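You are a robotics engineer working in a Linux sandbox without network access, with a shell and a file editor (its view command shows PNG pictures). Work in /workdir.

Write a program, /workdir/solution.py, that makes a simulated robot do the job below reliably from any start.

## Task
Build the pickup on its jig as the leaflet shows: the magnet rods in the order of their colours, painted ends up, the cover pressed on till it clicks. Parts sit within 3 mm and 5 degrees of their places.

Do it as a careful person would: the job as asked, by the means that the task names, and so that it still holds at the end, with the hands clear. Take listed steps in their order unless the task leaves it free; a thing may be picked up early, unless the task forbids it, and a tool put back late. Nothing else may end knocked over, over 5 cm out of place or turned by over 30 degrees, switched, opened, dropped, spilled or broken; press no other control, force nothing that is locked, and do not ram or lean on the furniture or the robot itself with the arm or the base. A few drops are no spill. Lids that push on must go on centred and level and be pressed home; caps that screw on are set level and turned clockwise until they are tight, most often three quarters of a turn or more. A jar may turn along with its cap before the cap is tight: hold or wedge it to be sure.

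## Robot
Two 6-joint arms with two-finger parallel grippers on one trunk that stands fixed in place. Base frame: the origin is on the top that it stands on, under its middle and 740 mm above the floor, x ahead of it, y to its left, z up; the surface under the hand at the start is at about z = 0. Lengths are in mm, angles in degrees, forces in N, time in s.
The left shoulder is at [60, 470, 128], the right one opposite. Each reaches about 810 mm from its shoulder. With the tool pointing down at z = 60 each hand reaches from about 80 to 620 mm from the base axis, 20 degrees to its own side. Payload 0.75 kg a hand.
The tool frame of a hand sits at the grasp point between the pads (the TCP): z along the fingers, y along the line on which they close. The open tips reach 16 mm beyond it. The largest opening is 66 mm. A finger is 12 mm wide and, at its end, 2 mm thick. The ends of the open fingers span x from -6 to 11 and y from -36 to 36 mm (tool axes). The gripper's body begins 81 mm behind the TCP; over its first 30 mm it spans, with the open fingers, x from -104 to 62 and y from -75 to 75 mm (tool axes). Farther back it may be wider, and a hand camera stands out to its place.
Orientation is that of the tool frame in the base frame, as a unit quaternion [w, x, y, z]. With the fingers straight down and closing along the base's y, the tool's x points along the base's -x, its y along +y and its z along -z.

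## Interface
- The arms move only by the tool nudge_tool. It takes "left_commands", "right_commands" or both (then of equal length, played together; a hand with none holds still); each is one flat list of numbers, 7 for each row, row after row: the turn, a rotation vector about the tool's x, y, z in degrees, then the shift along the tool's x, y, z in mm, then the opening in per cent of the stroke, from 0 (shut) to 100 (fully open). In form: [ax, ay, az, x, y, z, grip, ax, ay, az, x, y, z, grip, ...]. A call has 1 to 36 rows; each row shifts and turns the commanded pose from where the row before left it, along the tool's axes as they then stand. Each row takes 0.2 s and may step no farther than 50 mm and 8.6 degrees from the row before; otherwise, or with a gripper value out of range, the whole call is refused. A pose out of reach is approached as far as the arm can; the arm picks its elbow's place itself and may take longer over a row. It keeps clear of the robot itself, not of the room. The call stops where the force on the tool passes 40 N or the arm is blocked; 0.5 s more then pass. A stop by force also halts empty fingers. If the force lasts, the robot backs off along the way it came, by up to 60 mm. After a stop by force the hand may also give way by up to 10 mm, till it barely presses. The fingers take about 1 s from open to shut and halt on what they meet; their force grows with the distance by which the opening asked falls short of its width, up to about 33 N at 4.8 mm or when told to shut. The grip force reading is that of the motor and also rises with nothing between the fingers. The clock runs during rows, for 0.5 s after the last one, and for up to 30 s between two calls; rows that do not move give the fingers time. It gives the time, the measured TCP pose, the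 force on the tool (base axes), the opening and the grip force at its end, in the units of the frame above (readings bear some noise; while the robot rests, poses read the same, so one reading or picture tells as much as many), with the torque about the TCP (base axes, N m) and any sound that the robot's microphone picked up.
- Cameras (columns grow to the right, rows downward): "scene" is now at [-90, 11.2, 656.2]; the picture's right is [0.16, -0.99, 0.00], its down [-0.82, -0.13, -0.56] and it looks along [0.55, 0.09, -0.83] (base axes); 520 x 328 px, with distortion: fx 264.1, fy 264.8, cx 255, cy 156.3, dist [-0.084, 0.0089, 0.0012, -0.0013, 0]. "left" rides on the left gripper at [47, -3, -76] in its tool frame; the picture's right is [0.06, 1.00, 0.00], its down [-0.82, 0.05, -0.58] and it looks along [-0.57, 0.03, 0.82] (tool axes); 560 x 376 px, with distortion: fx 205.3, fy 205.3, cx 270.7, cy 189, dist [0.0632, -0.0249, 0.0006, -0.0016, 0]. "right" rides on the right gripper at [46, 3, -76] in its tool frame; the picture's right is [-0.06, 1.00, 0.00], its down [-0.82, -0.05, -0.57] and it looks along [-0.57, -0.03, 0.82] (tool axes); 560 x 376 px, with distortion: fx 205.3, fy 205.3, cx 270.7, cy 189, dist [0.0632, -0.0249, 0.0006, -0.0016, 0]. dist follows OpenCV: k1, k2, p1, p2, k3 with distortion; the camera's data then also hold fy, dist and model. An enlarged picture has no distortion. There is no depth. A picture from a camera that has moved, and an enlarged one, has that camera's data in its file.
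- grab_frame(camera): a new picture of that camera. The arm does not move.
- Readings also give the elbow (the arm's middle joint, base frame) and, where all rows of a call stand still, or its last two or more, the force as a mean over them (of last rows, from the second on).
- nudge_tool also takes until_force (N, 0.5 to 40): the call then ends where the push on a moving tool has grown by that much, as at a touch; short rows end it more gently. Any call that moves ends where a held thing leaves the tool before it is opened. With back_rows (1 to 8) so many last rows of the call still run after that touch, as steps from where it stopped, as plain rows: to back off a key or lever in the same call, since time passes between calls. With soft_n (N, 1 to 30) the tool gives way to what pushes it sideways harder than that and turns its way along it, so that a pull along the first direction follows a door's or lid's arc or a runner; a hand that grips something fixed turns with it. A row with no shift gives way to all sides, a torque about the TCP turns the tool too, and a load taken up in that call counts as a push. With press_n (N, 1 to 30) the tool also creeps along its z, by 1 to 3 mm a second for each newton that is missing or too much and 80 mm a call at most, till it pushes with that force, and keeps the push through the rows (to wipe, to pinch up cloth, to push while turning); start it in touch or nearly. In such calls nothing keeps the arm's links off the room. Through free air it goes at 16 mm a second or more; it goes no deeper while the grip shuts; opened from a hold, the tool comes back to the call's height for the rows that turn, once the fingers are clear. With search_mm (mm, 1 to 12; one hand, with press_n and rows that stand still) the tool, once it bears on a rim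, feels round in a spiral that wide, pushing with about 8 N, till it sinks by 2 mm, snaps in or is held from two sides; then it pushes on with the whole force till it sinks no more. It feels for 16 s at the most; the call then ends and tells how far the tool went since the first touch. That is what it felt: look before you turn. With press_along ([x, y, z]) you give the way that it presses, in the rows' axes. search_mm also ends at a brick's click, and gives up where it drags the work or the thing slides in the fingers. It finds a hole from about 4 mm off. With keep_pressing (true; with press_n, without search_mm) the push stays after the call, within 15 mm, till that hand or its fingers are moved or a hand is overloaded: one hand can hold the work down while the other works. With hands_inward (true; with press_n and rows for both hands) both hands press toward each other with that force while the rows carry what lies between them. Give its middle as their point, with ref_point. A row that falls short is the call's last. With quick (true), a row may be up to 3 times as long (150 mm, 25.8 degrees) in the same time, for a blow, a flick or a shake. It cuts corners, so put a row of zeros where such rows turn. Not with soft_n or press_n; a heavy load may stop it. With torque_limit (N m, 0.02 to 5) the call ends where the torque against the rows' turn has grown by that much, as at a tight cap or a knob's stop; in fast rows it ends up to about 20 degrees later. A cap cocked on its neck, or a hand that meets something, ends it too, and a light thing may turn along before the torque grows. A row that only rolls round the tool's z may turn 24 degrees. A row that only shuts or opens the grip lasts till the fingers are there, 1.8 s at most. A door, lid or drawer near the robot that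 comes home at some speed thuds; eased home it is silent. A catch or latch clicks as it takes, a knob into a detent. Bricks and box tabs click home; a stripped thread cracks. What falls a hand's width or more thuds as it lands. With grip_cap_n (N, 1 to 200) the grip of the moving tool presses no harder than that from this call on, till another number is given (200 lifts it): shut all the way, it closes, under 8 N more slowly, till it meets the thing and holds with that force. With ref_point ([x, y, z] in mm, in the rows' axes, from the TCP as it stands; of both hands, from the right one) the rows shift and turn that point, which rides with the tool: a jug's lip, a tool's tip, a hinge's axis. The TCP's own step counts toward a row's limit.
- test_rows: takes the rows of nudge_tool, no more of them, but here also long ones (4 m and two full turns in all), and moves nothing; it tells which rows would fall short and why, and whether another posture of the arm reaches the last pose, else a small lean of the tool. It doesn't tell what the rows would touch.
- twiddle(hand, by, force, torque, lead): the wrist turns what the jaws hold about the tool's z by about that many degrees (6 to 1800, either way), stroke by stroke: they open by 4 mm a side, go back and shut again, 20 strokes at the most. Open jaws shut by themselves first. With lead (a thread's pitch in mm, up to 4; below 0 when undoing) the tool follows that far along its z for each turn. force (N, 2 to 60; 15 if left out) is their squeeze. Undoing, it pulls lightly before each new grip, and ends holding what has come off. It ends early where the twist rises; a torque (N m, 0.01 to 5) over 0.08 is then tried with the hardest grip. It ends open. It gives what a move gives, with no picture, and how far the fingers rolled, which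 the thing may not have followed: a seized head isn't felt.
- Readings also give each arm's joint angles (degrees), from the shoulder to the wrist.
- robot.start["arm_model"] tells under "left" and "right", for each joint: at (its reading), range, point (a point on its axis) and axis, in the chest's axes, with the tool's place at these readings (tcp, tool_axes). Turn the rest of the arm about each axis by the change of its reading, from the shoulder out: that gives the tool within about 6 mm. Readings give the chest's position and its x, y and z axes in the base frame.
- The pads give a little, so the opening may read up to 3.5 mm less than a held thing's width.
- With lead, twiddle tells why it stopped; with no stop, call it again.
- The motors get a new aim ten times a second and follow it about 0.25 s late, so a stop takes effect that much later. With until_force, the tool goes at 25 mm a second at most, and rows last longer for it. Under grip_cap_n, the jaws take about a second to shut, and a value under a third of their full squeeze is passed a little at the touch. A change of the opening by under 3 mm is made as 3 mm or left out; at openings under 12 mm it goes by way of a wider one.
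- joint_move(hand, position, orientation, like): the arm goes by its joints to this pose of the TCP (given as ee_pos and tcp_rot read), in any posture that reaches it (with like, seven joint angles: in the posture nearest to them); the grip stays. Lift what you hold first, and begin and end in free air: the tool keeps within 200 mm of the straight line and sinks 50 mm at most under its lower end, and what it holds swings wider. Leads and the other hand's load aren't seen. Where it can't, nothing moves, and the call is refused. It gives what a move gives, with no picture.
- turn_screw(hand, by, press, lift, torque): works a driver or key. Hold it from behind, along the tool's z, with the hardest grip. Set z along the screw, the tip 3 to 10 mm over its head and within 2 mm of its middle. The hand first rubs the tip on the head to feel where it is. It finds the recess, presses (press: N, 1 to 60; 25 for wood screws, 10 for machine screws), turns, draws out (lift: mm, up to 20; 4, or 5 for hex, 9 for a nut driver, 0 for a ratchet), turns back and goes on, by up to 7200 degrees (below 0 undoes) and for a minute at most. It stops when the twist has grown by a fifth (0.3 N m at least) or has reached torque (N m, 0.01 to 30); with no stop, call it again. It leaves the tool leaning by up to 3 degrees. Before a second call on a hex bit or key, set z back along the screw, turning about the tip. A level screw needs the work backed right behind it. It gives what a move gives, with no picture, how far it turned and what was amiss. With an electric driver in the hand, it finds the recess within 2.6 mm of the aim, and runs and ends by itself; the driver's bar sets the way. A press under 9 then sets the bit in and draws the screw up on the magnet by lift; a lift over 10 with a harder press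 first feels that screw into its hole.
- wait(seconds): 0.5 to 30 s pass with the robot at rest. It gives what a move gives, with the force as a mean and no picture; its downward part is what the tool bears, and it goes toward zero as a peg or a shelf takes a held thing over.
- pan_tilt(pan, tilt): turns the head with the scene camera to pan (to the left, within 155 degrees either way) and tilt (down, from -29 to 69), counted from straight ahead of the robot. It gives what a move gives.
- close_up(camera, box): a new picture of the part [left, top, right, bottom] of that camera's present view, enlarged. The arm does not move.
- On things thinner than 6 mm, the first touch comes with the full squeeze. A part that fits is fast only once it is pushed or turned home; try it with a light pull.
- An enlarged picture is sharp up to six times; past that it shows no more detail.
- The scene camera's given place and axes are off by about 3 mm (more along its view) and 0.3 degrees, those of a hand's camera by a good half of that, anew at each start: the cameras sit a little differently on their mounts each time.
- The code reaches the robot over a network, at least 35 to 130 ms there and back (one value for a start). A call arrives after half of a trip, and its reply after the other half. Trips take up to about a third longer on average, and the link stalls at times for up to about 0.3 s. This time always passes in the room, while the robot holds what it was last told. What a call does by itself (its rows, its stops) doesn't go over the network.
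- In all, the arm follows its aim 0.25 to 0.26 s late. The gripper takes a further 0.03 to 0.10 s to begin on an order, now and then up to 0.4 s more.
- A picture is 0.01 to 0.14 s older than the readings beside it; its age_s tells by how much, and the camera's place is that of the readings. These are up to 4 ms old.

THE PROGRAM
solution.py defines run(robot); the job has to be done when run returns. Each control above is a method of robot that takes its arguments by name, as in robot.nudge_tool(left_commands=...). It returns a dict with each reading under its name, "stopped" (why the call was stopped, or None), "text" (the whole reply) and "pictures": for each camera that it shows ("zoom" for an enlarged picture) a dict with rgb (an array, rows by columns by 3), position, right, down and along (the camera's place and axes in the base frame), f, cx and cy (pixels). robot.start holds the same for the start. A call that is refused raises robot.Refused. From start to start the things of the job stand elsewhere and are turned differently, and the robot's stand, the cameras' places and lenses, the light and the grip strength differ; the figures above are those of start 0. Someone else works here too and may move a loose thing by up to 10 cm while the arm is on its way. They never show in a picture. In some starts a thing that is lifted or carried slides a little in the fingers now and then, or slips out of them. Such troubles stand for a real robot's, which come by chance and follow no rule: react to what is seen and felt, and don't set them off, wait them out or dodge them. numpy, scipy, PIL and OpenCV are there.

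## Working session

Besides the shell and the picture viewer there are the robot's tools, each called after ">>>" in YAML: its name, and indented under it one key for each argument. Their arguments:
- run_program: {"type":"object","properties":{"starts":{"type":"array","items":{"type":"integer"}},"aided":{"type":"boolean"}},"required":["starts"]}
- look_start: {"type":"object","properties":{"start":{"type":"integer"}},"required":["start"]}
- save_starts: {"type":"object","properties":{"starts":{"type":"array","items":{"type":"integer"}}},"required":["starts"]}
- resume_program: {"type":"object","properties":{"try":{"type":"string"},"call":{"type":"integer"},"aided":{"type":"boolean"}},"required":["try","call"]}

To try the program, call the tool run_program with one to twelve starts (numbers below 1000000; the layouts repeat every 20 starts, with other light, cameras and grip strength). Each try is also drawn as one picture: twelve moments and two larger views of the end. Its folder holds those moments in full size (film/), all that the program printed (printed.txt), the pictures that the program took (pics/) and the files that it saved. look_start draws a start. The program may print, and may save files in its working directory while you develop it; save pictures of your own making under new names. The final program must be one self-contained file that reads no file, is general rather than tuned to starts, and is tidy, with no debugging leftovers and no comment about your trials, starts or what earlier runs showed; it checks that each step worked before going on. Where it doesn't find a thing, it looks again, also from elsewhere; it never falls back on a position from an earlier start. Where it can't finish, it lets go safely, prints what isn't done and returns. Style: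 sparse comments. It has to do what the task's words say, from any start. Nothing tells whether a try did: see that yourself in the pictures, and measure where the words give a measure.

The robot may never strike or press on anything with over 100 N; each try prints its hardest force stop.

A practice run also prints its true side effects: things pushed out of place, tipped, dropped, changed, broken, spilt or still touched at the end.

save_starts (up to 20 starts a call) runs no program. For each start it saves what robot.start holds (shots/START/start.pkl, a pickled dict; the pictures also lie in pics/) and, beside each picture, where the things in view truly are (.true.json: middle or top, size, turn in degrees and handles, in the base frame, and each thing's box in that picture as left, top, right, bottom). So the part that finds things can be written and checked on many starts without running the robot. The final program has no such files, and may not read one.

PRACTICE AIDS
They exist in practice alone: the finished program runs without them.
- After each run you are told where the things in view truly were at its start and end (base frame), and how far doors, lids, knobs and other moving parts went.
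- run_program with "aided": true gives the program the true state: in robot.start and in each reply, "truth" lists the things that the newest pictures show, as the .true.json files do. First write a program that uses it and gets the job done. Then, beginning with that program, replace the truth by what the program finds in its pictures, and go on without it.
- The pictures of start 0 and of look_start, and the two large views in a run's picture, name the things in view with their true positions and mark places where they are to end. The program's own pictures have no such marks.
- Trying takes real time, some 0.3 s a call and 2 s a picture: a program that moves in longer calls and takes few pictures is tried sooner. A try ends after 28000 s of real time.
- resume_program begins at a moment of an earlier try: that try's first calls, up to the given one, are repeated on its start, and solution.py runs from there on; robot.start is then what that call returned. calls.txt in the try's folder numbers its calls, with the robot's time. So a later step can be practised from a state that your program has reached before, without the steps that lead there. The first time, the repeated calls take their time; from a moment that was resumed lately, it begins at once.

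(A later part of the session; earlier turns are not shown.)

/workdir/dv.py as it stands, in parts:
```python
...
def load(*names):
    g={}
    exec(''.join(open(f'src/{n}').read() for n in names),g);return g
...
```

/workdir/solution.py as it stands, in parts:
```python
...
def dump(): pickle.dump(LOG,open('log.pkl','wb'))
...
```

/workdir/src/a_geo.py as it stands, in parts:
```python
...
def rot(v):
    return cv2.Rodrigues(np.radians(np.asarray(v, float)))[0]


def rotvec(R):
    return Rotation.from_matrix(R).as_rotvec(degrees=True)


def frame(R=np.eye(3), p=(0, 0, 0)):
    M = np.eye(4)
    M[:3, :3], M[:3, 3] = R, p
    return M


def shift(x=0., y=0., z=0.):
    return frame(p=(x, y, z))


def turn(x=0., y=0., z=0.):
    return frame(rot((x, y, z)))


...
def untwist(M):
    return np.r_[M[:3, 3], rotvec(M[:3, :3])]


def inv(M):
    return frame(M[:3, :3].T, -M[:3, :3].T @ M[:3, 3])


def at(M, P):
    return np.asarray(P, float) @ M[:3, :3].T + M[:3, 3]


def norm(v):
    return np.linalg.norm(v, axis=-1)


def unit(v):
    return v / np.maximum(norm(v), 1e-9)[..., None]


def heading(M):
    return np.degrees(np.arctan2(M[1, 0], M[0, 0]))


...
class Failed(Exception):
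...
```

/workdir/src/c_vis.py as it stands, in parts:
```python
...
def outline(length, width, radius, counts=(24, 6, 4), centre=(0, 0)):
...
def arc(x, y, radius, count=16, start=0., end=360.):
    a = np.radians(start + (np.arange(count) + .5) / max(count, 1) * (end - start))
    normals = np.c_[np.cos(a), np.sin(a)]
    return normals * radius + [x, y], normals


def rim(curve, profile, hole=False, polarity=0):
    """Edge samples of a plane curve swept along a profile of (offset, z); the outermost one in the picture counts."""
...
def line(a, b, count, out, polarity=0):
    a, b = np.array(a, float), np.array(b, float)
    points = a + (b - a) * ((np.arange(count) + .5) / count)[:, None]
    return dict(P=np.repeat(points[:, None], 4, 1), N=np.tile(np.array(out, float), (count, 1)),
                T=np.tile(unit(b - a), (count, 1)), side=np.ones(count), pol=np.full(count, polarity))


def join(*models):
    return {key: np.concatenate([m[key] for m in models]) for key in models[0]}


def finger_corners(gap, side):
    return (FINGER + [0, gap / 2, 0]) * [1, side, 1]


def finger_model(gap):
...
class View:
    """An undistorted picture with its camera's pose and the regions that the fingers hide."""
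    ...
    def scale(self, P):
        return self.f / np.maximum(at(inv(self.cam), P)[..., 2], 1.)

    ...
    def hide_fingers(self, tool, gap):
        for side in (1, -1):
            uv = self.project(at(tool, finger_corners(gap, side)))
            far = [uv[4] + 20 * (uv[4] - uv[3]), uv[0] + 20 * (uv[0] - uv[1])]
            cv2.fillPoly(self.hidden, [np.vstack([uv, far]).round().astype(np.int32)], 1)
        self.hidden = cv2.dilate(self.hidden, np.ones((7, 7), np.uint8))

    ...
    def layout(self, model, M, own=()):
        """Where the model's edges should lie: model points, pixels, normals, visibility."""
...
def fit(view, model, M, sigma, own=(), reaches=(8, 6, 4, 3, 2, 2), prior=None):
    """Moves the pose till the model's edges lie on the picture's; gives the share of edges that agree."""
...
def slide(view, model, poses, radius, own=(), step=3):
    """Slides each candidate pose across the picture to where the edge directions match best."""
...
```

View /workdir/runs/012_start12/film.png

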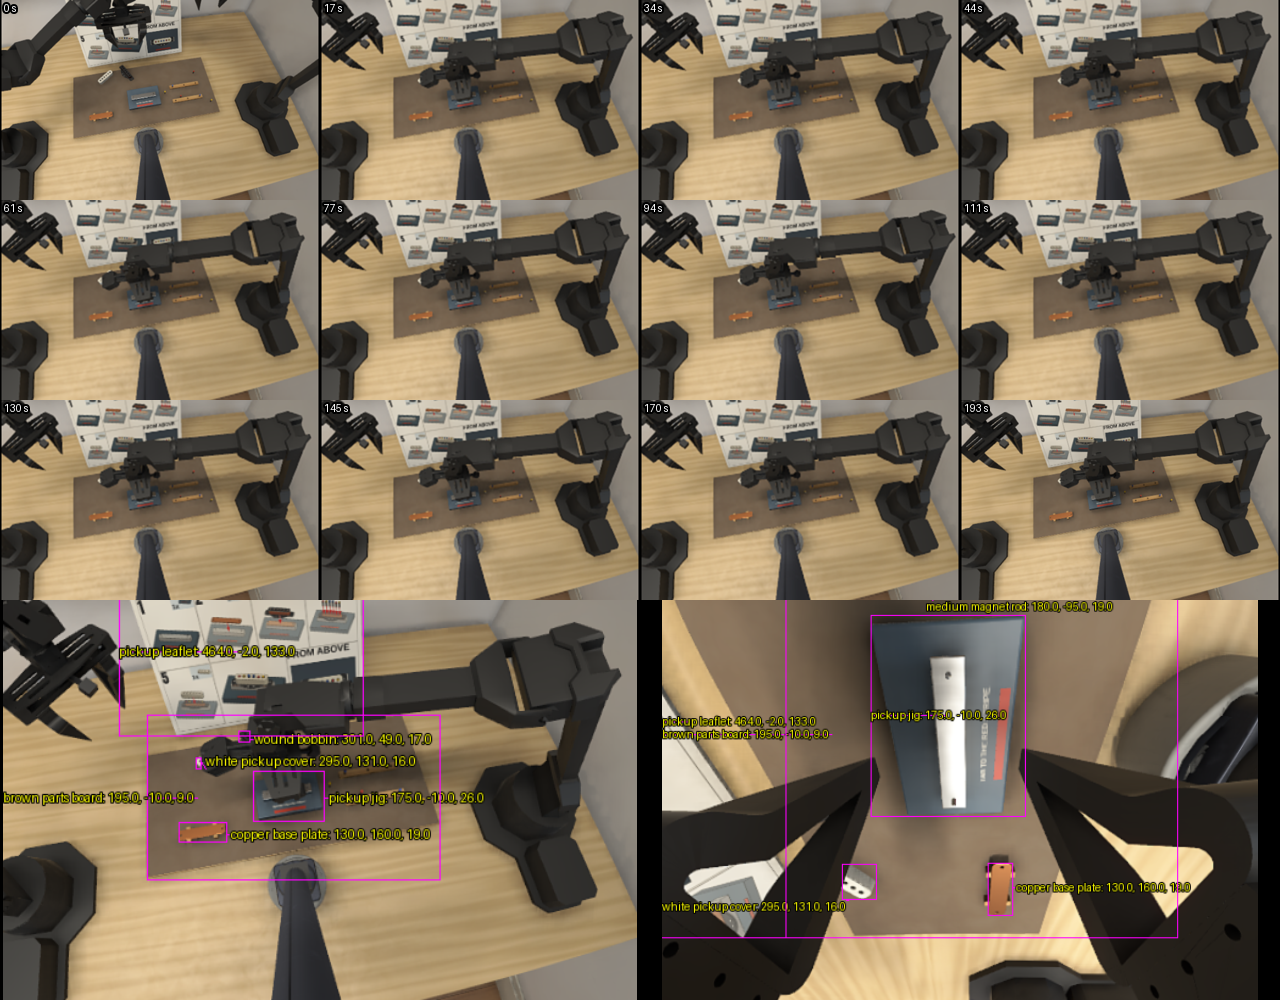

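```bash
cd /workdir && cat > src/b_arm.py <<'E'

# ---------------------------------------------------------------- arms

JOINTS = [0, 1, 3, 4, 5, 6]                       # the third reading is no joint
FINGER = np.array([[18.3, 22.3, -31.6], [8.8, 1.7, 15.8], [8.8, 0, 15.8], [-1.2, 0, 15.8], [-26.8, 7, -56.6]])
TIP = np.array([3.8, 0, 15.8])                    # middle of the fingertips in the tool frame
STROKE = 66.
FRICTION = np.array([.3, .85, .4, .05, .15, .3])  # how far each joint trails its aim
SAG = np.array([0, -.7, .1, 0, -.2, 0])
STILL = np.array([.04, .04, .08, .02, .02, .1])   # smaller steps are not worth taking
STIFFNESS = np.array([1.3, 2.7, 3.5, .65, .65, .2])  # N m per degree


class Chain:
    def __init__(self, start, hand):
        model = start['arm_model'][hand]
        chest = frame(np.array(start['chest axes']).T, start['chest position'])
        self.zero = np.array(model['at'])[JOINTS]
        self.range = np.array(model['range'])[JOINTS]
        self.points = at(chest, np.array(model['point'])[JOINTS])
        self.axes = unit(np.array(model['axis'])[JOINTS] @ chest[:3, :3].T)
        self.tool = frame(rot(rotvec(chest[:3, :3] @ np.array(model['tool_axes']).T)), at(chest, model['tcp']))

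    def walk(self, q):
        M, points, axes = np.eye(4), [], []
        for p, a, angle in zip(self.points, self.axes, q - self.zero):
            points.append(at(M, p))
            axes.append(M[:3, :3] @ a)
            R = rot(a * angle)
            M = M @ frame(R, p - R @ p)
        return M @ self.tool, np.array(points), np.array(axes)

    def fk(self, q):
        return self.walk(q)[0]

    def jacobian(self, q, point=(0, 0, 0)):
        M, points, axes = self.walk(q)
        return M, np.vstack([np.radians(np.cross(axes, at(M, point) - points).T), axes.T])

    def ik(self, goal, q):
        for _ in range(30):
            M, J = self.jacobian(q)
            error = np.r_[goal[:3, 3] - M[:3, 3], rotvec(goal[:3, :3] @ M[:3, :3].T)]
            if np.abs(error).max() < 1e-3:
                return q
            step = np.linalg.lstsq(J, error, rcond=None)[0]
            q = q + step * min(1, 15 / np.abs(step).max())
        return None

    def posture(self, goal):
        """The elbow-up joint angles for a pose of the hand, or None."""
        q = np.array([self.zero[0], 10, 75, 0, 95, 0.])
        bearing = [np.angle(complex(*(M[:2, 3] - self.points[0, :2])), deg=True) for M in (self.fk(q), goal)]
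        q[0] += (bearing[1] - bearing[0]) * self.axes[0, 2]
        M, _, axes = self.walk(q)
        q[5] += (heading(goal) - heading(M)) * np.sign(axes[5, 2])
        q = self.ik(goal, q)
        if q is None:
            return None
        q[5] = (q[5] + 180) % 360 - 180
        return q if q[2] > 15 and ((q > self.range[:, 0] + 2) & (q < self.range[:, 1] - 2)).all() else None


def tool_reading(reply, hand):
    return frame(Rotation.from_quat(np.roll(reply[hand + '_tcp_rot'], -1)).as_matrix(), reply[hand + '_ee_pos'])


class Arm:
    """One arm. Poses given to it and by it are true ones; self.q and self.aim are in the motors' own terms."""

    def __init__(self, robot, hand):
        self.robot, self.hand = robot, hand
        self.side = 1 if hand == 'left' else -1
        self.chain = Chain(robot.start, hand)
        self.offset = np.zeros(6)
        self.lens = robot.start['pictures'][hand]
        self.given_mount = inv(tool_reading(robot.start, hand)) @ View(self.lens).cam
        self.mount = self.given_mount
        self.lead = np.array([SAG - FRICTION, SAG + FRICTION])
        self.opening = 100.
        self.read(robot.start)
        self.aim = self.q.copy()

    def read(self, reply):
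        joints = np.array(reply[self.hand + '_joint angles'])[JOINTS]
        precise = self.chain.ik(tool_reading(reply, self.hand), joints)
        self.q = joints if precise is None else precise
        self.gap = reply[self.hand + '_finger_gap']
        self.force = np.array(reply[self.hand + '_contact_force'])
        self.text = reply.get('text', '')

    def pose(self):
        return self.chain.fk(self.q + self.offset)

    def anchor(self, goal):
        """An absolute move, after which the commanded pose is known exactly."""
        q = self.chain.posture(goal)
        self.read(self.robot.joint_move(
            hand=self.hand, position=goal[:3, 3].tolist(), like=np.insert(q, 2, 0).tolist(),
            orientation=np.roll(Rotation.from_matrix(goal[:3, :3]).as_quat(), 1).tolist()))
        self.aim = q

    def play(self, aims, **options):
        """Sends joint aims as rows; False if the arm was stopped on the way."""
        steps, previous = [], self.aim
        for q in aims:
            step = untwist(inv(self.chain.fk(previous)) @ self.chain.fk(q))
            count = int(max(norm(step[:3]) / 44, norm(step[3:]) / 7.8)) + 1
            steps += [previous + (q - previous) * (k + 1) / count for k in range(count)]
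            previous = q
        for first in range(0, len(steps), 36):
            poses = [self.chain.fk(q) for q in [self.aim] + steps[first:first + 36]]
            rows = [[*np.roll(untwist(inv(a) @ b), 3), self.opening] for a, b in zip(poses, poses[1:])]
            reply = self.robot.nudge_tool(**{self.hand + '_commands': np.ravel(rows).tolist()}, **options)
            self.read(reply)
            self.aim = steps[first:first + 36][-1]
            if reply['stopped'] or 'out of reach' in self.text:
                self.aim = self.q.copy()
                return False
        return True

    def follow(self, path, joints=range(6), free=True):
        """Runs through joint positions with a lead for friction, then eases the motors so that nothing creeps."""
        start, goal, rest = self.q, path[-1], self.lead.mean(0)
        used = np.isin(np.arange(6), joints)
        aims, way, mark = [], np.zeros(6), start
        for q in path:
            moved = np.abs(q - mark) > STILL
            way, mark = np.where(moved, np.sign(q - mark), way), np.where(moved, q, mark)
            aims.append(np.where(used, q + rest + way * (self.lead[1] - rest), self.aim))
        done = self.play(aims + [aims[-1]] * 2 + [np.where(used, goal + rest, self.aim)])
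        if done and free:
            miss = np.clip(goal - self.q, -.6, .6) * used * (np.abs(self.q - start) > 3 * STILL) * (way != 0)
            self.lead += np.where(way == np.array([[-1], [1]]), .6, .3) * miss * [1, 1, .7, .4, .4, .7]
        return done

    def path_to(self, goal, step):
        start, end = self.q + self.offset, self.chain.posture(goal)
        if end is None:
            raise Failed(f'a pose is out of the {self.hand} arm\'s reach')
        origin = self.pose()[:3, 3]
        count = int(max(norm(goal[:3, 3] - origin) / step, np.abs(end - start).max() / 7)) + 1
        path = []
        for s in (np.arange(count) + 1) / count:
            seed = start + s * (end - start)
            q = self.chain.ik(frame(self.chain.fk(seed)[:3, :3], origin + s * (goal[:3, 3] - origin)), seed)
            path.append((seed if q is None else q) - self.offset)
        return path

    def move(self, goal, step=25., free=True):
        return self.follow(self.path_to(goal, step), free=free)

    def correction(self, goal, point):
        """Steps of shoulder and wrist that bring a point of the tool to its goal, and the sideways miss they mend."""
        M, J = self.chain.jacobian(self.q + self.offset, point)
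        error = np.r_[at(goal, point) - at(M, point), rotvec(goal[:3, :3] @ M[:3, :3].T)[2]]
        step = np.zeros(6)
        step[[1, 3, 4, 5]] = np.linalg.solve(J[np.ix_([0, 1, 2, 5], [1, 3, 4, 5])], error)
        return step, J[:2, 3:] @ step[3:], J[2, 1]

    def grip(self, width, **options):
        self.opening = float(np.clip(width / STROKE * 100, 0, 100))
        return self.play([self.aim] * 3, **options)

    def look(self, points=None, margin=0.):
        """A close-up round some points, or the whole picture."""
        if points is None:
            picture = self.robot.grab_frame(camera=self.hand)['pictures'][self.hand]
        else:
            box = zoom_box(self.lens, at(inv(self.pose() @ self.mount), points), margin)
            picture = self.robot.close_up(camera=self.hand, box=box)['pictures']['zoom']
        view = View(picture)
        q = self.chain.ik(view.cam @ inv(self.given_mount), self.q)
        view.q = self.q = self.q if q is None else q
        view.tool = self.pose()
        view.cam = view.tool @ self.mount
        view.hide_fingers(view.tool, self.gap)
        return view


def zoom_box(lens, points, margin):
    """The box of a camera's picture that holds points given in its own axes, with a margin in mm."""
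    size = np.array(lens['rgb'].shape[1::-1], float)
    points = np.atleast_2d(points)
    depth = np.maximum(points[:, 2:], 20.)
    uv = np.clip(points[:, :2] / depth, -2, 2) * lens['f'] + [lens['cx'], lens['cy']]
    pad = margin * lens['f'] / depth
    low, high = np.clip((uv - pad).min(0), 0, size), np.clip((uv + pad).max(0), 0, size)
    half = size / 2 * max(((high - low) / size).max(), 1 / 6)
    middle = np.clip((low + high) / 2, half, size - half)
    return np.r_[middle - half, middle + half].tolist()

E
cat > src/d_parts.py <<'E'

# ---------------------------------------------------------------- the parts
# Own axes: x along the length, the tab and the red stripe at -y, z up from the underside.
# The jig's z counts from the top of its bar; a rod's from its unpainted end.

BAR = 26.                                         # height of the jig's bar over the board
BOARD = 9.
PINS = (-39., 39.)
HOLES = (np.arange(6) - 2.5) * 10.4
ROD_RADIUS = 2.5
ROD_LENGTH = dict(red=18., yellow=19.5, blue=21.)


class Part:
    def __init__(self, name, edges, low, high, own=()):
        self.name, self.edges, self.low, self.high, self.own = name, edges, np.array(low), np.array(high), own
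        self.corners = np.array([[x, y, z] for x in (low[0], high[0]) for y in (low[1], high[1]) for z in (low[2], high[2])])


JIG = Part('jig', join(
    rim(outline(124, 80, 3, (24, 16, 0)), [(-1.5, -12), (-.44, -12.44), (0, -13.5), (0, -25)]),
    rim(outline(60, 6, 0, (20, 5, 0), (0, -33)), [(0, -11.9)]),
    rim(outline(93.6, 18, 1, (24, 8, 0)), [(-.15, -.15)]),
    *[rim(arc(x, 0, 1.5, 10), [(0, 1), (0, 5.8), (-1, 8.3)]) for x in PINS]), (-62, -40, -25), (62, 40, 8))
PLATE = Part('plate', join(
    rim(outline(88, 20, 5), [(-.3, 2), (0, 1.7), (0, .3), (-.3, 0)]),
    *[rim(arc(x, 0, 2.1), [(.2, 2), (0, 1.8), (0, .2), (.2, 0)], True) for x in PINS]), (-44, -10, 0), (44, 10, 2))
BOBBIN = Part('bobbin', join(
    rim(outline(88, 20, 5), [(0, 2), (0, 0)]),
    rim(outline(66, 14.4, 5.5), [(0, 15)]),
    rim(arc(0, 14.6, 35.6, 24, 240, 300), [(0, 2), (0, 0)]),
    *[rim(arc(x, 0, 1.9), [(0, 2), (0, 0)], True) for x in PINS],
    *[rim(arc(x, 0, 2.8), [(0, 15), (0, 13.5)], True, 1) for x in HOLES],
    *[rim(arc(x, -16.1, 2), [(0, 2.3)], polarity=-1) for x in (-6, 6)]), (-44, -21, 0), (44, 10, 15),
    [((-33, -7.6, 2.5), (33, 7.6, 13)), ((-24, -12, -1), (24, -9, 3.2))])
COVER = Part('cover', join(
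    rim(outline(71, 19, 7.5), [(-.3, 14), (0, 13.7), (0, 0)]),
    *[rim(arc(x, 0, 3.1), [(0, 13.9), (0, 13)], True, 1) for x in HOLES]), (-35.5, -9.5, 0), (35.5, 9.5, 14))


def rod_model(length, eye, sides=True):
    """The edges of a rod as seen from a point given in the rod's own axes."""
    facing = np.degrees(np.arctan2(eye[1], eye[0]))
    edges = [rim(arc(0, 0, ROD_RADIUS, 28), [(0, length - .2), (0, length - 4)]),
             rim(arc(0, 0, ROD_RADIUS, 12, facing - 60, facing + 60), [(-.4, 0), (0, .4)])]
    if sides:
        for point, normal in zip(*arc(0, 0, ROD_RADIUS, 2, facing - 180, facing + 180)):
            edges.append(line([*point, 1], [*point, length - 1], 12, [*normal, 0]))
    return join(*edges)


def grasp(height, tilt, x=0.):
    """The tool's pose in a part's axes: fingertips at that height, the hand leaning to +x by tilt."""
    return shift(x, 0, height) @ turn(y=tilt) @ turn(x=180) @ shift(*-TIP)

E
cat > src/dev.py <<'E'

# ---------------------------------------------------------------- dev only
import pickle, traceback, os
np.set_printoptions(precision=2, suppress=True, linewidth=200)
LOG = []
class Spy:
    def __init__(s, robot):
        s.r, s.start, s.Refused, s.n, s.t = robot, robot.start, robot.Refused, 0, 0.
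        s.last = robot.start
    def __getattr__(s, name):
        f = getattr(s.r, name)
        def g(**k):
            s.n += 1
            r = f(**k)
            s.t = r.get('time_s', s.t); s.last = r
            LOG.append(dict(kind='call', n=s.n, name=name, args=k, reply={a: b for a, b in r.items() if a != 'pictures'}))
            extra = [l for l in r.get('text', '').split('\n') if l and not l.startswith(('left_', 'right_', 'chest', 'head', 'time_s', 'left joints', 'right joints'))]
            if (extra and name not in ('close_up', 'grab_frame')) or r.get('stopped'): say('   !!', name, r.get('stopped'), ' | '.join(extra)[:400])
            return r
        return g
SPY = None
def say(*a):
    print('[%d %.0fs]' % (SPY.n, SPY.t), *[round(float(x), 2) if isinstance(x, (float, np.floating)) else x for x in a])
def note(tag, **k):
    LOG.append(dict(kind=tag, n=SPY.n, **k))
def snap(tag, v, *items):
    im = v.rgb.copy()
    for model, M, own in items:
        P, uv, n, seen = v.layout(model, M, own); d, f = v.edges(uv, n, model['pol'], 2)
        for p, s, ok in zip(uv, seen, f & (np.abs(d) < 1)):
            if s: cv2.circle(im, tuple(int(round(x * 16)) for x in p), 14, (0, 255, 0) if ok else (255, 0, 255), -1, cv2.LINE_AA, 4)
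    cv2.imwrite('o%04d_%s.jpg' % (SPY.n, tag), im[..., ::-1], [cv2.IMWRITE_JPEG_QUALITY, 88])
    note('view', name=tag, cam=v.cam, tool=getattr(v, 'tool', None), poses=[i[1] for i in items], blocks=v.blocks)
def truth(name):
    return [t for t in SPY.last.get('truth') or [] if name in t['name']]
_run = run
def run(robot):
    global SPY
    SPY = Spy(robot)
    try:
        _run(SPY)
    except Exception:
        traceback.print_exc(); print(traceback.format_exc())
    finally:
        pickle.dump(LOG, open('log.pkl', 'wb'))
E
cat > src/x_try1.py <<'E'

def truth_pose(t, z=None):
    return shift(*t['centre'][:2], t['foot_top_z'][0] if z is None else z) @ turn(z=t['yaw'])

def park(arm):
    return shift(260, arm.side * 240, 240) @ turn(z=180 - arm.side * 45) @ turn(x=180)

def sense(arm):
    return turn(z=180 if arm.side > 0 else 0)

def calibrate(arm, jig, tilt):
    seen = []
    def residual(x):
        J = shift(*x[6:8]) @ jig @ turn(z=x[8])
        out = [untwist(inv(J) @ arm.chain.fk(q + x[:6]) @ arm.mount @ C) / [.3, .3, .3, .3, .3, .15] for q, C in seen]
        return np.concatenate(out + [x[:6] / 2.5, x[6:] / [2, 2, .5]])
    for k, (t, h, yaw) in enumerate(((tilt, 75, 0), (tilt + 12, 60, 20), (tilt + 5, 55, -20))):
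        arm.move(jig @ sense(arm) @ turn(z=yaw) @ grasp(h, t, -5))
        if k == 0:
            view = arm.look(at(arm.pose(), np.vstack([finger_corners(arm.gap, s)[2:4] for s in (1, -1)])), 14)
            view.hidden[:] = 0
            model = finger_model(arm.gap)
            M, q = fit(view, model, slide(view, model, [view.tool], 30), (3, 3, 3, .1, .1, .1), prior=view.tool)
            say('fingers', untwist(inv(view.tool) @ M), q); snap('fing', view, (model, M, ()))
            arm.mount = inv(M) @ view.cam
        view = arm.look(at(jig, JIG.corners), 14 if k == 0 else 5)
        guesses = [shift(z=dz) @ jig @ turn(z=dy) for dz in (-8, 0, 8) for dy in (-6, -3, 0, 3, 6)] if k == 0 else [jig]
        M, q = fit(view, JIG.edges, slide(view, JIG.edges, guesses, 90 if k == 0 else 30), (10,) * 6)
        snap('jig', view, (JIG.edges, M, ()))
        seen.append((view.q, inv(view.cam) @ M))
        r = least_squares(residual, np.zeros(9))
        arm.offset = r.x[:6]
        say('jig', untwist(inv(jig) @ M), q, 'off', r.x, 'res', np.abs(r.fun[:-9]).max())
    return shift(*r.x[6:8]) @ jig @ turn(z=r.x[8])

def trim(arm, goal, point, hover, tol, tries=4, yaw_tol=.5):
    for k in range(tries + 1):
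        step, miss, rate = arm.correction(goal, point)
        height = -step[1] * rate
        say('  trim', miss, 'h', height, 'yaw', step[5], 'F', arm.force)
        if k == tries or (norm(miss) < tol and abs(height - hover) < max(.8, .35 * hover) and abs(step[5]) < yaw_tol):
            return step, miss, rate
        if norm(miss) > 3.5:
            arm.move(shift(z=hover) @ goal, 8)
            continue
        aim = arm.aim.copy()
        aim[3:5] += .7 * step[3:5]
        arm.aim, before = arm.aim, arm.aim
        target = arm.q + step
        target[1] += hover / rate
        joints = [1] * (abs(height - hover) > max(.6, .3 * hover)) + [5] * (abs(step[5]) > .6 * yaw_tol)
        rest = arm.lead.mean(0)
        push = aim.copy()
        for j in joints:
            push[j] = target[j] + arm.lead[int(target[j] > arm.q[j]), j]
            aim[j] = target[j] + rest[j]
        arm.play([push] * 3 + [aim] if joints else [aim])

def lower(arm, goal, point, beyond):
    step, miss, rate = arm.correction(goal, point)
    drop = step[1] - beyond / rate
    count = int(abs(drop * rate) / 1.5) + 1
    arm.follow([arm.q + np.eye(6)[1] * drop * (k + 1) / count for k in range(count)], [1], free=False)
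    step, miss, rate = arm.correction(goal, point)
    say('  lowered', miss, 'h', -step[1] * rate, 'F', arm.force, 'gap', arm.gap)
    return -step[1] * rate

def see_part(arm, part, M, radius=0, sigma=(5, 5, 3, .7, .7, 5), blocks=()):
    view = arm.look(at(M, part.corners), 4 + radius)
    view.blocks = list(blocks)
    guess = slide(view, part.edges, [M @ turn(z=a) for a in (-4, 0, 4)], radius * view.scale(M[:3, 3]), part.own) if radius else M
    F, q = fit(view, part.edges, guess, sigma, part.own, prior=M)
    say(part.name, untwist(inv(M) @ F), q); snap(part.name, view, (part.edges, F, part.own))
    return F

def pick_part(arm, part, M, G, width):
    arm.opening = 70.
    arm.move(shift(z=110) @ M @ G)
    arm.move(shift(z=45) @ M @ G)
    M = see_part(arm, part, M, 10)
    arm.move(shift(z=14) @ M @ G, 12)
    M = see_part(arm, part, M)
    goal = M @ G
    trim(arm, goal, TIP, 12, 1., yaw_tol=1.5)
    lower(arm, goal, TIP, 0)
    M = see_part(arm, part, M)
    say('grasp err', untwist(inv(M @ G) @ arm.pose()))
    arm.grip(0); say('gap', arm.gap)
    held = inv(arm.pose()) @ M
    arm.move(shift(z=60) @ arm.pose(), 12)
    F = see_part(arm, part, arm.pose() @ held, 3, (3,) * 6)
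    return inv(arm.pose()) @ F

def see_both(arm, part, held, jig, extra=()):
    view = arm.look(at(jig @ sense(arm), [[64, -42, -12], [64, 42, -12], [-15, -42, -12], [-15, 42, -12]]), 2)
    H, qh = fit(view, part.edges, view.tool @ held, (1,) * 6, part.own)
    view.blocks = [(H, part.low, part.high)] + [(jig @ shift(z=z), p.low, p.high) for p, z in extra]
    J, qj = fit(view, JIG.edges, jig, (2, 2, 1.5, .4, .4, 1))
    say('both', untwist(inv(view.tool @ held) @ H), qh, untwist(inv(jig) @ J), qj)
    snap('bothj', view, (JIG.edges, J, ())); view.blocks = []; snap('bothp', view, (part.edges, H, part.own))
    return inv(view.tool) @ H, J

def place_part(arm, part, held, jig, seat, rim_z, extra=(), flip=False):
    rel = shift(z=seat) @ turn(z=180 * flip)
    goal = lambda: jig @ shift(z=rim_z - seat) @ rel @ inv(held)
    arm.move(shift(z=60) @ goal())
    arm.move(shift(z=30) @ goal())
    held, jig = see_both(arm, part, held, jig, extra)
    arm.move(shift(z=5) @ goal(), 8)
    for attempt in range(6):
        held, jig = see_both(arm, part, held, jig, extra)
        trim(arm, goal(), held[:3, 3], 4, .5)
        h = lower(arm, goal(), held[:3, 3], rim_z - seat + 1)
        held, jig = see_both(arm, part, held, jig, extra)
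        e = untwist(inv(jig @ rel) @ arm.pose() @ held)
        say('SEAT', part.name, attempt, e)
        if e[2] < 3 and np.abs(e[3:5]).max() < 3:
            break
        arm.move(shift(z=5) @ goal(), 4)
    return held, jig

def see_rod(arm, colour, M, radius=0, sigma=(5, 5, 1.5, .5, .5, .01), sides=True):
    L = ROD_LENGTH[colour]
    view = arm.look(at(M, [[0, 0, 0], [0, 0, L]]), 6 + radius)
    if not sides: view.hidden[:] = 0
    model = rod_model(L, at(inv(M), view.cam[:3, 3]), sides)
    guess = slide(view, model, [M], radius * view.scale(M[:3, 3])) if radius else M
    F, q = fit(view, model, guess, sigma, prior=M)
    say('rod', untwist(inv(M) @ F), q); snap('rod', view, (model, F, ()))
    return F

def do_rod(arm, colour, M, jig, slot, tilt, depth):
    L = ROD_LENGTH[colour]
    M = shift(*M[:3, 3]) @ turn(z=np.angle(complex(*(arm.chain.points[0, :2] - M[:2, 3])), deg=True))
    G = grasp(L - depth, tilt)
    arm.opening = 40.
    arm.move(shift(z=100) @ M @ G)
    arm.move(shift(z=35) @ M @ G)
    M = see_rod(arm, colour, M, 8)
    arm.move(shift(z=13) @ M @ G, 10)
    M = see_rod(arm, colour, M, 2)
    trim(arm, M @ G, TIP, 11, .8, yaw_tol=5)
    lower(arm, M @ G, TIP, 0)
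    trim(arm, M @ G, TIP, 0, .7, yaw_tol=5)
    M = see_rod(arm, colour, M)
    say('grasp err', untwist(inv(M @ G) @ arm.pose()))
    arm.grip(0); say('gap', arm.gap)
    held = inv(arm.pose()) @ M
    held[1, 3] = 0
    arm.move(shift(z=70) @ arm.pose(), 8)
    held = inv(arm.pose()) @ see_rod(arm, colour, arm.pose() @ held, 2, (1, 1, 1, 2, 3, .01), False)
    held = inv(arm.pose()) @ see_rod(arm, colour, arm.pose() @ held, 0, (1, 1, 1, 2, 3, .01), False)
    say('held', held[:3, 3], held[:3, 2], 'gap', arm.gap)
    bob = jig @ shift(z=2)
    goal = lambda: bob @ shift(HOLES[slot], 0, 15) @ sense(arm) @ inv(held)
    def see_bobbin():
        view = arm.look(at(bob @ shift(HOLES[slot], 0, 0) @ sense(arm), [[28, 0, 0], [-6, 0, 15]]), 2)
        view.blocks = [(view.tool @ held, (-2.8, -2.8, 0), (2.8, 2.8, L))]
        F, q = fit(view, BOBBIN.edges, bob, (2, 2, 1.5, .4, .4, 1), BOBBIN.own)
        say('bobbin', untwist(inv(bob) @ F), q); snap('bob', view, (BOBBIN.edges, F, BOBBIN.own))
        return F
    arm.move(shift(z=45) @ goal())
    arm.move(shift(z=25) @ goal())
    bob = see_part(arm, BOBBIN, bob, 3, (2, 2, 2, .4, .4, 1), [(arm.pose() @ held, (-2.8, -2.8, 0), (2.8, 2.8, L))])
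    held = inv(arm.pose()) @ see_rod(arm, colour, arm.pose() @ held, 0, (1, 1, 1, 2, 3, .01), False)
    arm.move(shift(z=8) @ goal(), 6)
    for attempt in range(8):
        bob = see_bobbin()
        trim(arm, goal(), held[:3, 3], 3.5, .5, yaw_tol=5)
        h = lower(arm, goal(), held[:3, 3], 5)
        bob = see_bobbin()
        H = see_rod(arm, colour, arm.pose() @ held, 0, (1, 1, 1, 2, 3, .01), False)
        e = at(inv(bob @ shift(HOLES[slot], 0, 15)), at(arm.pose(), held[:3, 3]))
        say('PECK', colour, attempt, e)
        if e[2] < -2.5:
            break
        arm.follow([arm.q - np.eye(6)[1] * .45], [1])
    else:
        raise Failed('rod')
    arm.grip(18)
    arm.look(at(bob, BOBBIN.corners), 4)
    arm.move(shift(z=40) @ arm.pose(), 6)
    see_part(arm, BOBBIN, bob)

def run(robot):
    arms = {h: Arm(robot, h) for h in ('left', 'right')}
    for a in arms.values():
        a.anchor(park(a))
    robot.pan_tilt(pan=0, tilt=56)
    robot.grab_frame(camera='scene')
    T = robot.last['truth']
    get = lambda n: [t for t in T if n in t['name']]
    jig0 = truth_pose(get('jig')[0], 35)
    jigs = {}
    tilt = 12
    for h in ('right', 'left'):
        jigs[h] = calibrate(arms[h], jig0, tilt)
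        arms[h].move(park(arms[h]))
    active = [None]
    def choose(M):
        a = min(arms.values(), key=lambda a: norm(a.chain.points[0, :2] - M[:2, 3]))
        if active[0] not in (None, a):
            active[0].move(shift(z=60) @ active[0].pose()); active[0].move(park(active[0]))
        active[0] = a
        return a
    done = []
    for part, height, seat, rim_z in ((PLATE, -2.5, 0, 8.3), (BOBBIN, 5.5, 2, 8.3)):
        M = truth_pose(get(part.name)[0]); arm = choose(M)
        held = pick_part(arm, part, M, sense(arm) @ grasp(height, tilt), 20)
        held, jigs[arm.hand] = place_part(arm, part, held, jigs[arm.hand], seat, rim_z, done)
        arm.grip(38)
        arm.move(shift(z=45) @ arm.pose(), 8)
        see_part(arm, part, jigs[arm.hand] @ shift(z=seat))
        done.append((part, seat))
    slots = dict(red=[0, 4], yellow=[1, 5], blue=[2, 3])
    for colour, name, depth in (('red', 'short', 7), ('yellow', 'medium', 7), ('blue', 'long', 7)):
        for t in get(name)[:2]:
            M = truth_pose(t); arm = choose(M)
            do_rod(arm, colour, M, jigs[arm.hand], slots[colour].pop(0), tilt, depth)
E
cat src/a_geo.py src/b_arm.py src/c_vis.py src/d_parts.py src/x_try1.py src/dev.py > solution.py && python3 -c "
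import solution as s,pickle,numpy as np
S=pickle.load(open('shots/0/start.pkl','rb'))
class R: start=S
for h in ('left','right'):
    a=s.Arm(R,h);print(a.q,a.chain.posture(s.park(a)),a.chain.posture(s.shift(275,40,35)@s.turn(z=-90)@s.sense(a)@s.grasp(75,12,-5)))
"
```

```text
[ 49.84   5.84  74.25   0.14 101.23  49.57] [ 49.03 -10.27  99.16  -0.    91.15   3.96] [ 61.41  19.66  83.63   6.21  66.31 -30.64]
[ 62.96  37.86  27.51   0.03 115.93  62.61] [ 49.   -10.36  99.25  -0.    91.15   3.97] [ 65.6   34.97  58.5    5.05  75.65 -25.21]
```

>>> run_program:
  starts: [12,16]
  aided: true

```text
start 12: the program ran to its end; ended at 55 s after 39 calls; force stops 0; side effects: pickup plate is still touched; picture: runs/013_start12/film.png
truly, at the start (base frame, mm): copper base plate middle [130.0, 160.0, 19.0], turned -90.0 degrees; wound bobbin middle [301.0, 49.0, 17.0], turned -152.0 degrees; short magnet rod middle [250.0, -232.0, 18.0], turned -71.0 degrees; medium magnet rod middle [180.0, -95.0, 19.0], turned 110.0 degrees; long magnet rod middle [200.0, -130.0, 20.0], turned -90.0 degrees; white pickup cover middle [295.0, 131.0, 16.0], turned 127.0 degrees; pickup leaflet middle [464.0, -2.0, 133.0], turned -89.0 degrees; pickup jig middle [175.0, -10.0, 26.0], turned -90.0 degrees; brown parts board middle [195.0, -10.0, 9.0], turned -90.0 degrees
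truly, at the end (base frame, mm): copper base plate middle [176.0, -7.0, 50.0], turned -90.0 degrees; wound bobbin middle [301.0, 49.0, 17.0], turned -152.0 degrees; short magnet rod middle [250.0, -232.0, 18.0], turned -71.0 degrees; medium magnet rod middle [180.0, -95.0, 19.0], turned 110.0 degrees; long magnet rod middle [140.0, -226.0, 20.0], turned -90.0 degrees; long magnet rod middle [200.0, -130.0, 20.0], turned -90.0 degrees; short magnet rod middle [152.0, -152.0, 18.0], turned 152.0 degrees; medium magnet rod middle [113.0, -265.0, 19.0], turned -102.0 degrees; white pickup cover middle [295.0, 131.0, 16.0], turned 127.0 degrees; pickup jig middle [175.0, -10.0, 26.0], turned -90.0 degrees; brown parts board middle [195.0, -10.0, 9.0], turned -90.0 degrees; pickup leaflet middle [464.0, -2.0, 133.0], turned -89.0 degrees
33 -0.36] 0.76 off [-1.31  0.05  0.43  3.18  0.21 -0.9   0.82  0.12 -0.5 ] res 2.06
[23 34s] plate [ 0.47 -0.44 -1.05 -0.03  0.03 -0.61] 0.67
[25 36s] plate [-0.51 -0.43  0.53 -0.11  0.02 -0.1 ] 0.76
[25 36s]   trim [ 0.93 -6.96] h 15.15 yaw -0.82 F [-1.6  3.4 -2.5]
[26 38s]   trim [ 1.75 -3.25] h 11.84 yaw 0.23 F [-0.7 -0.1 -3.1]
[27 39s]   trim [ 0.27 -3.59] h 14.76 yaw -0.2 F [0.5 2.4 0.1]
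[28 40s]   trim [ 1.35 -3.96] h 11.46 yaw -0.03 F [ 0.7 -2.  -1.9]
[29 42s]   trim [ 0.96 -2.17] h 13.83 yaw 0.15 F [-0.4 -3.9 -0.8]
[30 45s]   lowered [ 0.81 -3.3 ] h -1.45 F [ 0.8 -1.3 -1.2] gap 46.0
[31 45s] plate [-0.16 -0.01  0.07 -0.06 -0.18  0.03] 0.68
[31 45s] grasp err [ 4.19 -0.73  0.91  0.56  2.58  0.06]
[32 47s] gap 19.0
[34 49s] plate [ 1.1  -1.14 -0.36 -0.32 -0.56 -0.07] 0.68
[37 53s] both [-0.06  0.15 -0.63 -0.01 -0.34  0.01] 0.65 [ 0.16 -0.55 -0.13  0.1  -0.09 -0.08] 0.84
[39 55s] both [ 0.62  0.07 -0.19 -0.06  0.01  0.13] 0.64 [-0.11 -0.03  0.28  0.02  0.11 -0.01] 0.88
[39 55s]   trim [-0.7  -2.14] h 4.76 yaw -0.41 F [-1.   8.1 -0.3]
Traceback (most recent call last):
  File "solution.py", line 763, in run
    _run(SPY)
    ~~~~^^^^^
  File "solution.py", line 713, in run
    held, jigs[arm.hand] = place_part(arm, part, held, jigs[arm.hand], seat, rim_z, done)
                           ~~~~~~~~~~^^^^^^^^^^^^^^^^^^^^^^^^^^^^^^^^^^^^^^^^^^^^^^^^^^^^
  File "solution.py", line 615, in place_part
    trim(arm, goal(), held[:3, 3], 4, .5)
    ~~~~^^^^^^^^^^^^^^^^^^^^^^^^^^^^^^^^^
  File "solution.py", line 554, in trim
    joints = [1] * (abs(height - hover) > max(.6, .3 * hover)) + [5] * (abs(step[5]) > .6 * yaw_tol)
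             ~~~~^~~~~~~~~~~~~~~~~~~~~~~~~~~~~~~~~~~~~~~~~~~~~
TypeError: can't multiply sequence by non-int of type 'numpy.bool'
Traceback (most recent call last):
  File "solution.py", line 763, in run
    _run(SPY)
    ~~~~^^^^^
  File "solution.py", line 713, in run
    held, jigs[arm.hand] = place_part(arm, part, held, jigs[arm.hand], seat, rim_z, done)
                           ~~~~~~~~~~^^^^^^^^^^^^^^^^^^^^^^^^^^^^^^^^^^^^^^^^^^^^^^^^^^^^
  File "solution.py", line 615, in place_part
    trim(arm, goal(), held[:3, 3], 4, .5)
    ~~~~^^^^^^^^^^^^^^^^^^^^^^^^^^^^^^^^^
  File "solution.py", line 554, in trim
    joints = [1] * (abs(height - hover) > max(.6, .3 * hover)) + [5] * (abs(step[5]) > .6 * yaw_tol)
             ~~~~^~~~~~~~~~~~~~~~~~~~~~~~~~~~~~~~~~~~~~~~~~~~~
TypeError: can't multiply sequence by non-int of type 'numpy.bool'

start 16: the program ran to its end; ended at 37 s after 26 calls; force stops 0; side effects: none; picture: runs/013_start16/film.png
truly, at the start (base frame, mm): copper base plate middle [180.0, 160.0, 19.0], turned -90.0 degrees; wound bobbin middle [320.0, 1.0, 17.0], turned 94.0 degrees; short magnet rod middle [322.0, -77.0, 18.0], turned 125.0 degrees; long magnet rod middle [190.0, -226.0, 20.0], turned -90.0 degrees; long magnet rod middle [250.0, -130.0, 20.0], turned -90.0 degrees; short magnet rod middle [205.0, -120.0, 18.0], turned 11.0 degrees; white pickup cover middle [341.0, 213.0, 16.0], turned -124.0 degrees; pickup jig middle [225.0, -10.0, 26.0], turned -90.0 degrees; pickup leaflet middle [497.0, -39.0, 133.0], turned -92.0 degrees; brown parts board middle [245.0, -10.0, 9.0], turned -90.0 degrees
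truly, at the end (base frame, mm): copper base plate middle [180.0, 160.0, 19.0], turned -90.0 degrees; wound bobbin middle [320.0, 1.0, 17.0], turned 94.0 degrees; short magnet rod middle [322.0, -77.0, 18.0], turned 125.0 degrees; medium magnet rod middle [155.0, -84.0, 19.0], turned 0.0 degrees; long magnet rod middle [250.0, -130.0, 20.0], turned -90.0 degrees; short magnet rod middle [205.0, -120.0, 18.0], turned 11.0 degrees; medium magnet rod middle [131.0, -216.0, 19.0], turned -110.0 degrees; white pickup cover middle [341.0, 213.0, 16.0], turned -124.0 degrees; pickup jig middle [225.0, -10.0, 26.0], turned -90.0 degrees; brown parts board middle [245.0, -10.0, 9.0], turned -90.0 degrees; pickup leaflet middle [497.0, -39.0, 133.0], turned -92.0 degrees
[6 8s] fingers [ 1.39  1.49  0.87  0.03 -0.01 -0.06] 0.95
[7 8s] jig [-7.95  2.59 -3.69  1.87  0.33 -0.22] 0.67 off [-1.02 -0.81  0.5   1.81  1.45 -1.46 -0.18  0.2  -0.09] res 0.19
[9 10s] jig [ 0.91 -2.22  2.05  0.04 -0.64  0.07] 0.67 off [-1.47 -0.55  0.35  2.34  1.45 -2.81  1.15  0.    0.63] res 4.01
[11 13s] jig [-0.02  1.8   2.68  1.02 -0.61  0.56] 0.68 off [-1.63 -0.54  0.55  2.9   1.23 -2.81  0.46  0.23  0.25] res 6.96
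[14 20s] fingers [-2.33 -0.66 -0.74  0.06 -0.   -0.07] 0.93
[15 20s] jig [-0.77  6.43 -4.46  3.11  1.78 -0.89] 0.83 off [-1.19 -0.93  0.85  3.73 -0.33 -1.05 -0.09 -0.41  0.07] res 0.26
[17 22s] jig [-0.87 -0.34 -0.41  0.51  0.    0.09] 0.82 off [-1.08 -0.34 -0.15  3.63  0.23 -0.4  -0.23 -2.37  0.5 ] res 1.0
[19 25s] jig [ 2.53  0.69  0.22 -0.16  0.31  0.48] 0.85 off [-1.06 -0.33 -0.14  3.59  0.21 -0.54  0.12 -2.47  0.34] res 2.0
[23 33s] plate [ 3.06  0.42 -0.3  -0.03 -0.16  0.25] 0.76
[25 35s] plate [-0.31  0.22 -0.17 -0.02 -0.15  0.07] 0.78
[25 35s]   trim [ 1.84 -2.99] h 13.09 yaw 0.24 F [ 0.9 -5.3 -3.8]
[26 37s]   trim [ 1.17 -1.37] h 14.3 yaw -0.08 F [ 0.7 -4.   0. ]
Traceback (most recent call last):
  File "solution.py", line 763, in run
    _run(SPY)
    ~~~~^^^^^
  File "solution.py", line 712, in run
    held = pick_part(arm, part, M, sense(arm) @ grasp(height, tilt), 20)
  File "solution.py", line 587, in pick_part
    trim(arm, goal, TIP, 12, 1., yaw_tol=1.5)
    ~~~~^^^^^^^^^^^^^^^^^^^^^^^^^^^^^^^^^^^^^
  File "solution.py", line 554, in trim
    joints = [1] * (abs(height - hover) > max(.6, .3 * hover)) + [5] * (abs(step[5]) > .6 * yaw_tol)
             ~~~~^~~~~~~~~~~~~~~~~~~~~~~~~~~~~~~~~~~~~~~~~~~~~
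TypeError: can't multiply sequence by non-int of type 'numpy.bool'
Traceback (most recent call last):
  File "solution.py", line 763, in run
    _run(SPY)
    ~~~~^^^^^
  File "solution.py", line 712, in run
    held = pick_part(arm, part, M, sense(arm) @ grasp(height, tilt), 20)
  File "solution.py", line 587, in pick_part
    trim(arm, goal, TIP, 12, 1., yaw_tol=1.5)
    ~~~~^^^^^^^^^^^^^^^^^^^^^^^^^^^^^^^^^^^^^
  File "solution.py", line 554, in trim
    joints = [1] * (abs(height - hover) > max(.6, .3 * hover)) + [5] * (abs(step[5]) > .6 * yaw_tol)
             ~~~~^~~~~~~~~~~~~~~~~~~~~~~~~~~~~~~~~~~~~~~~~~~~~
TypeError: can't multiply sequence by non-int of type 'numpy.bool'
```

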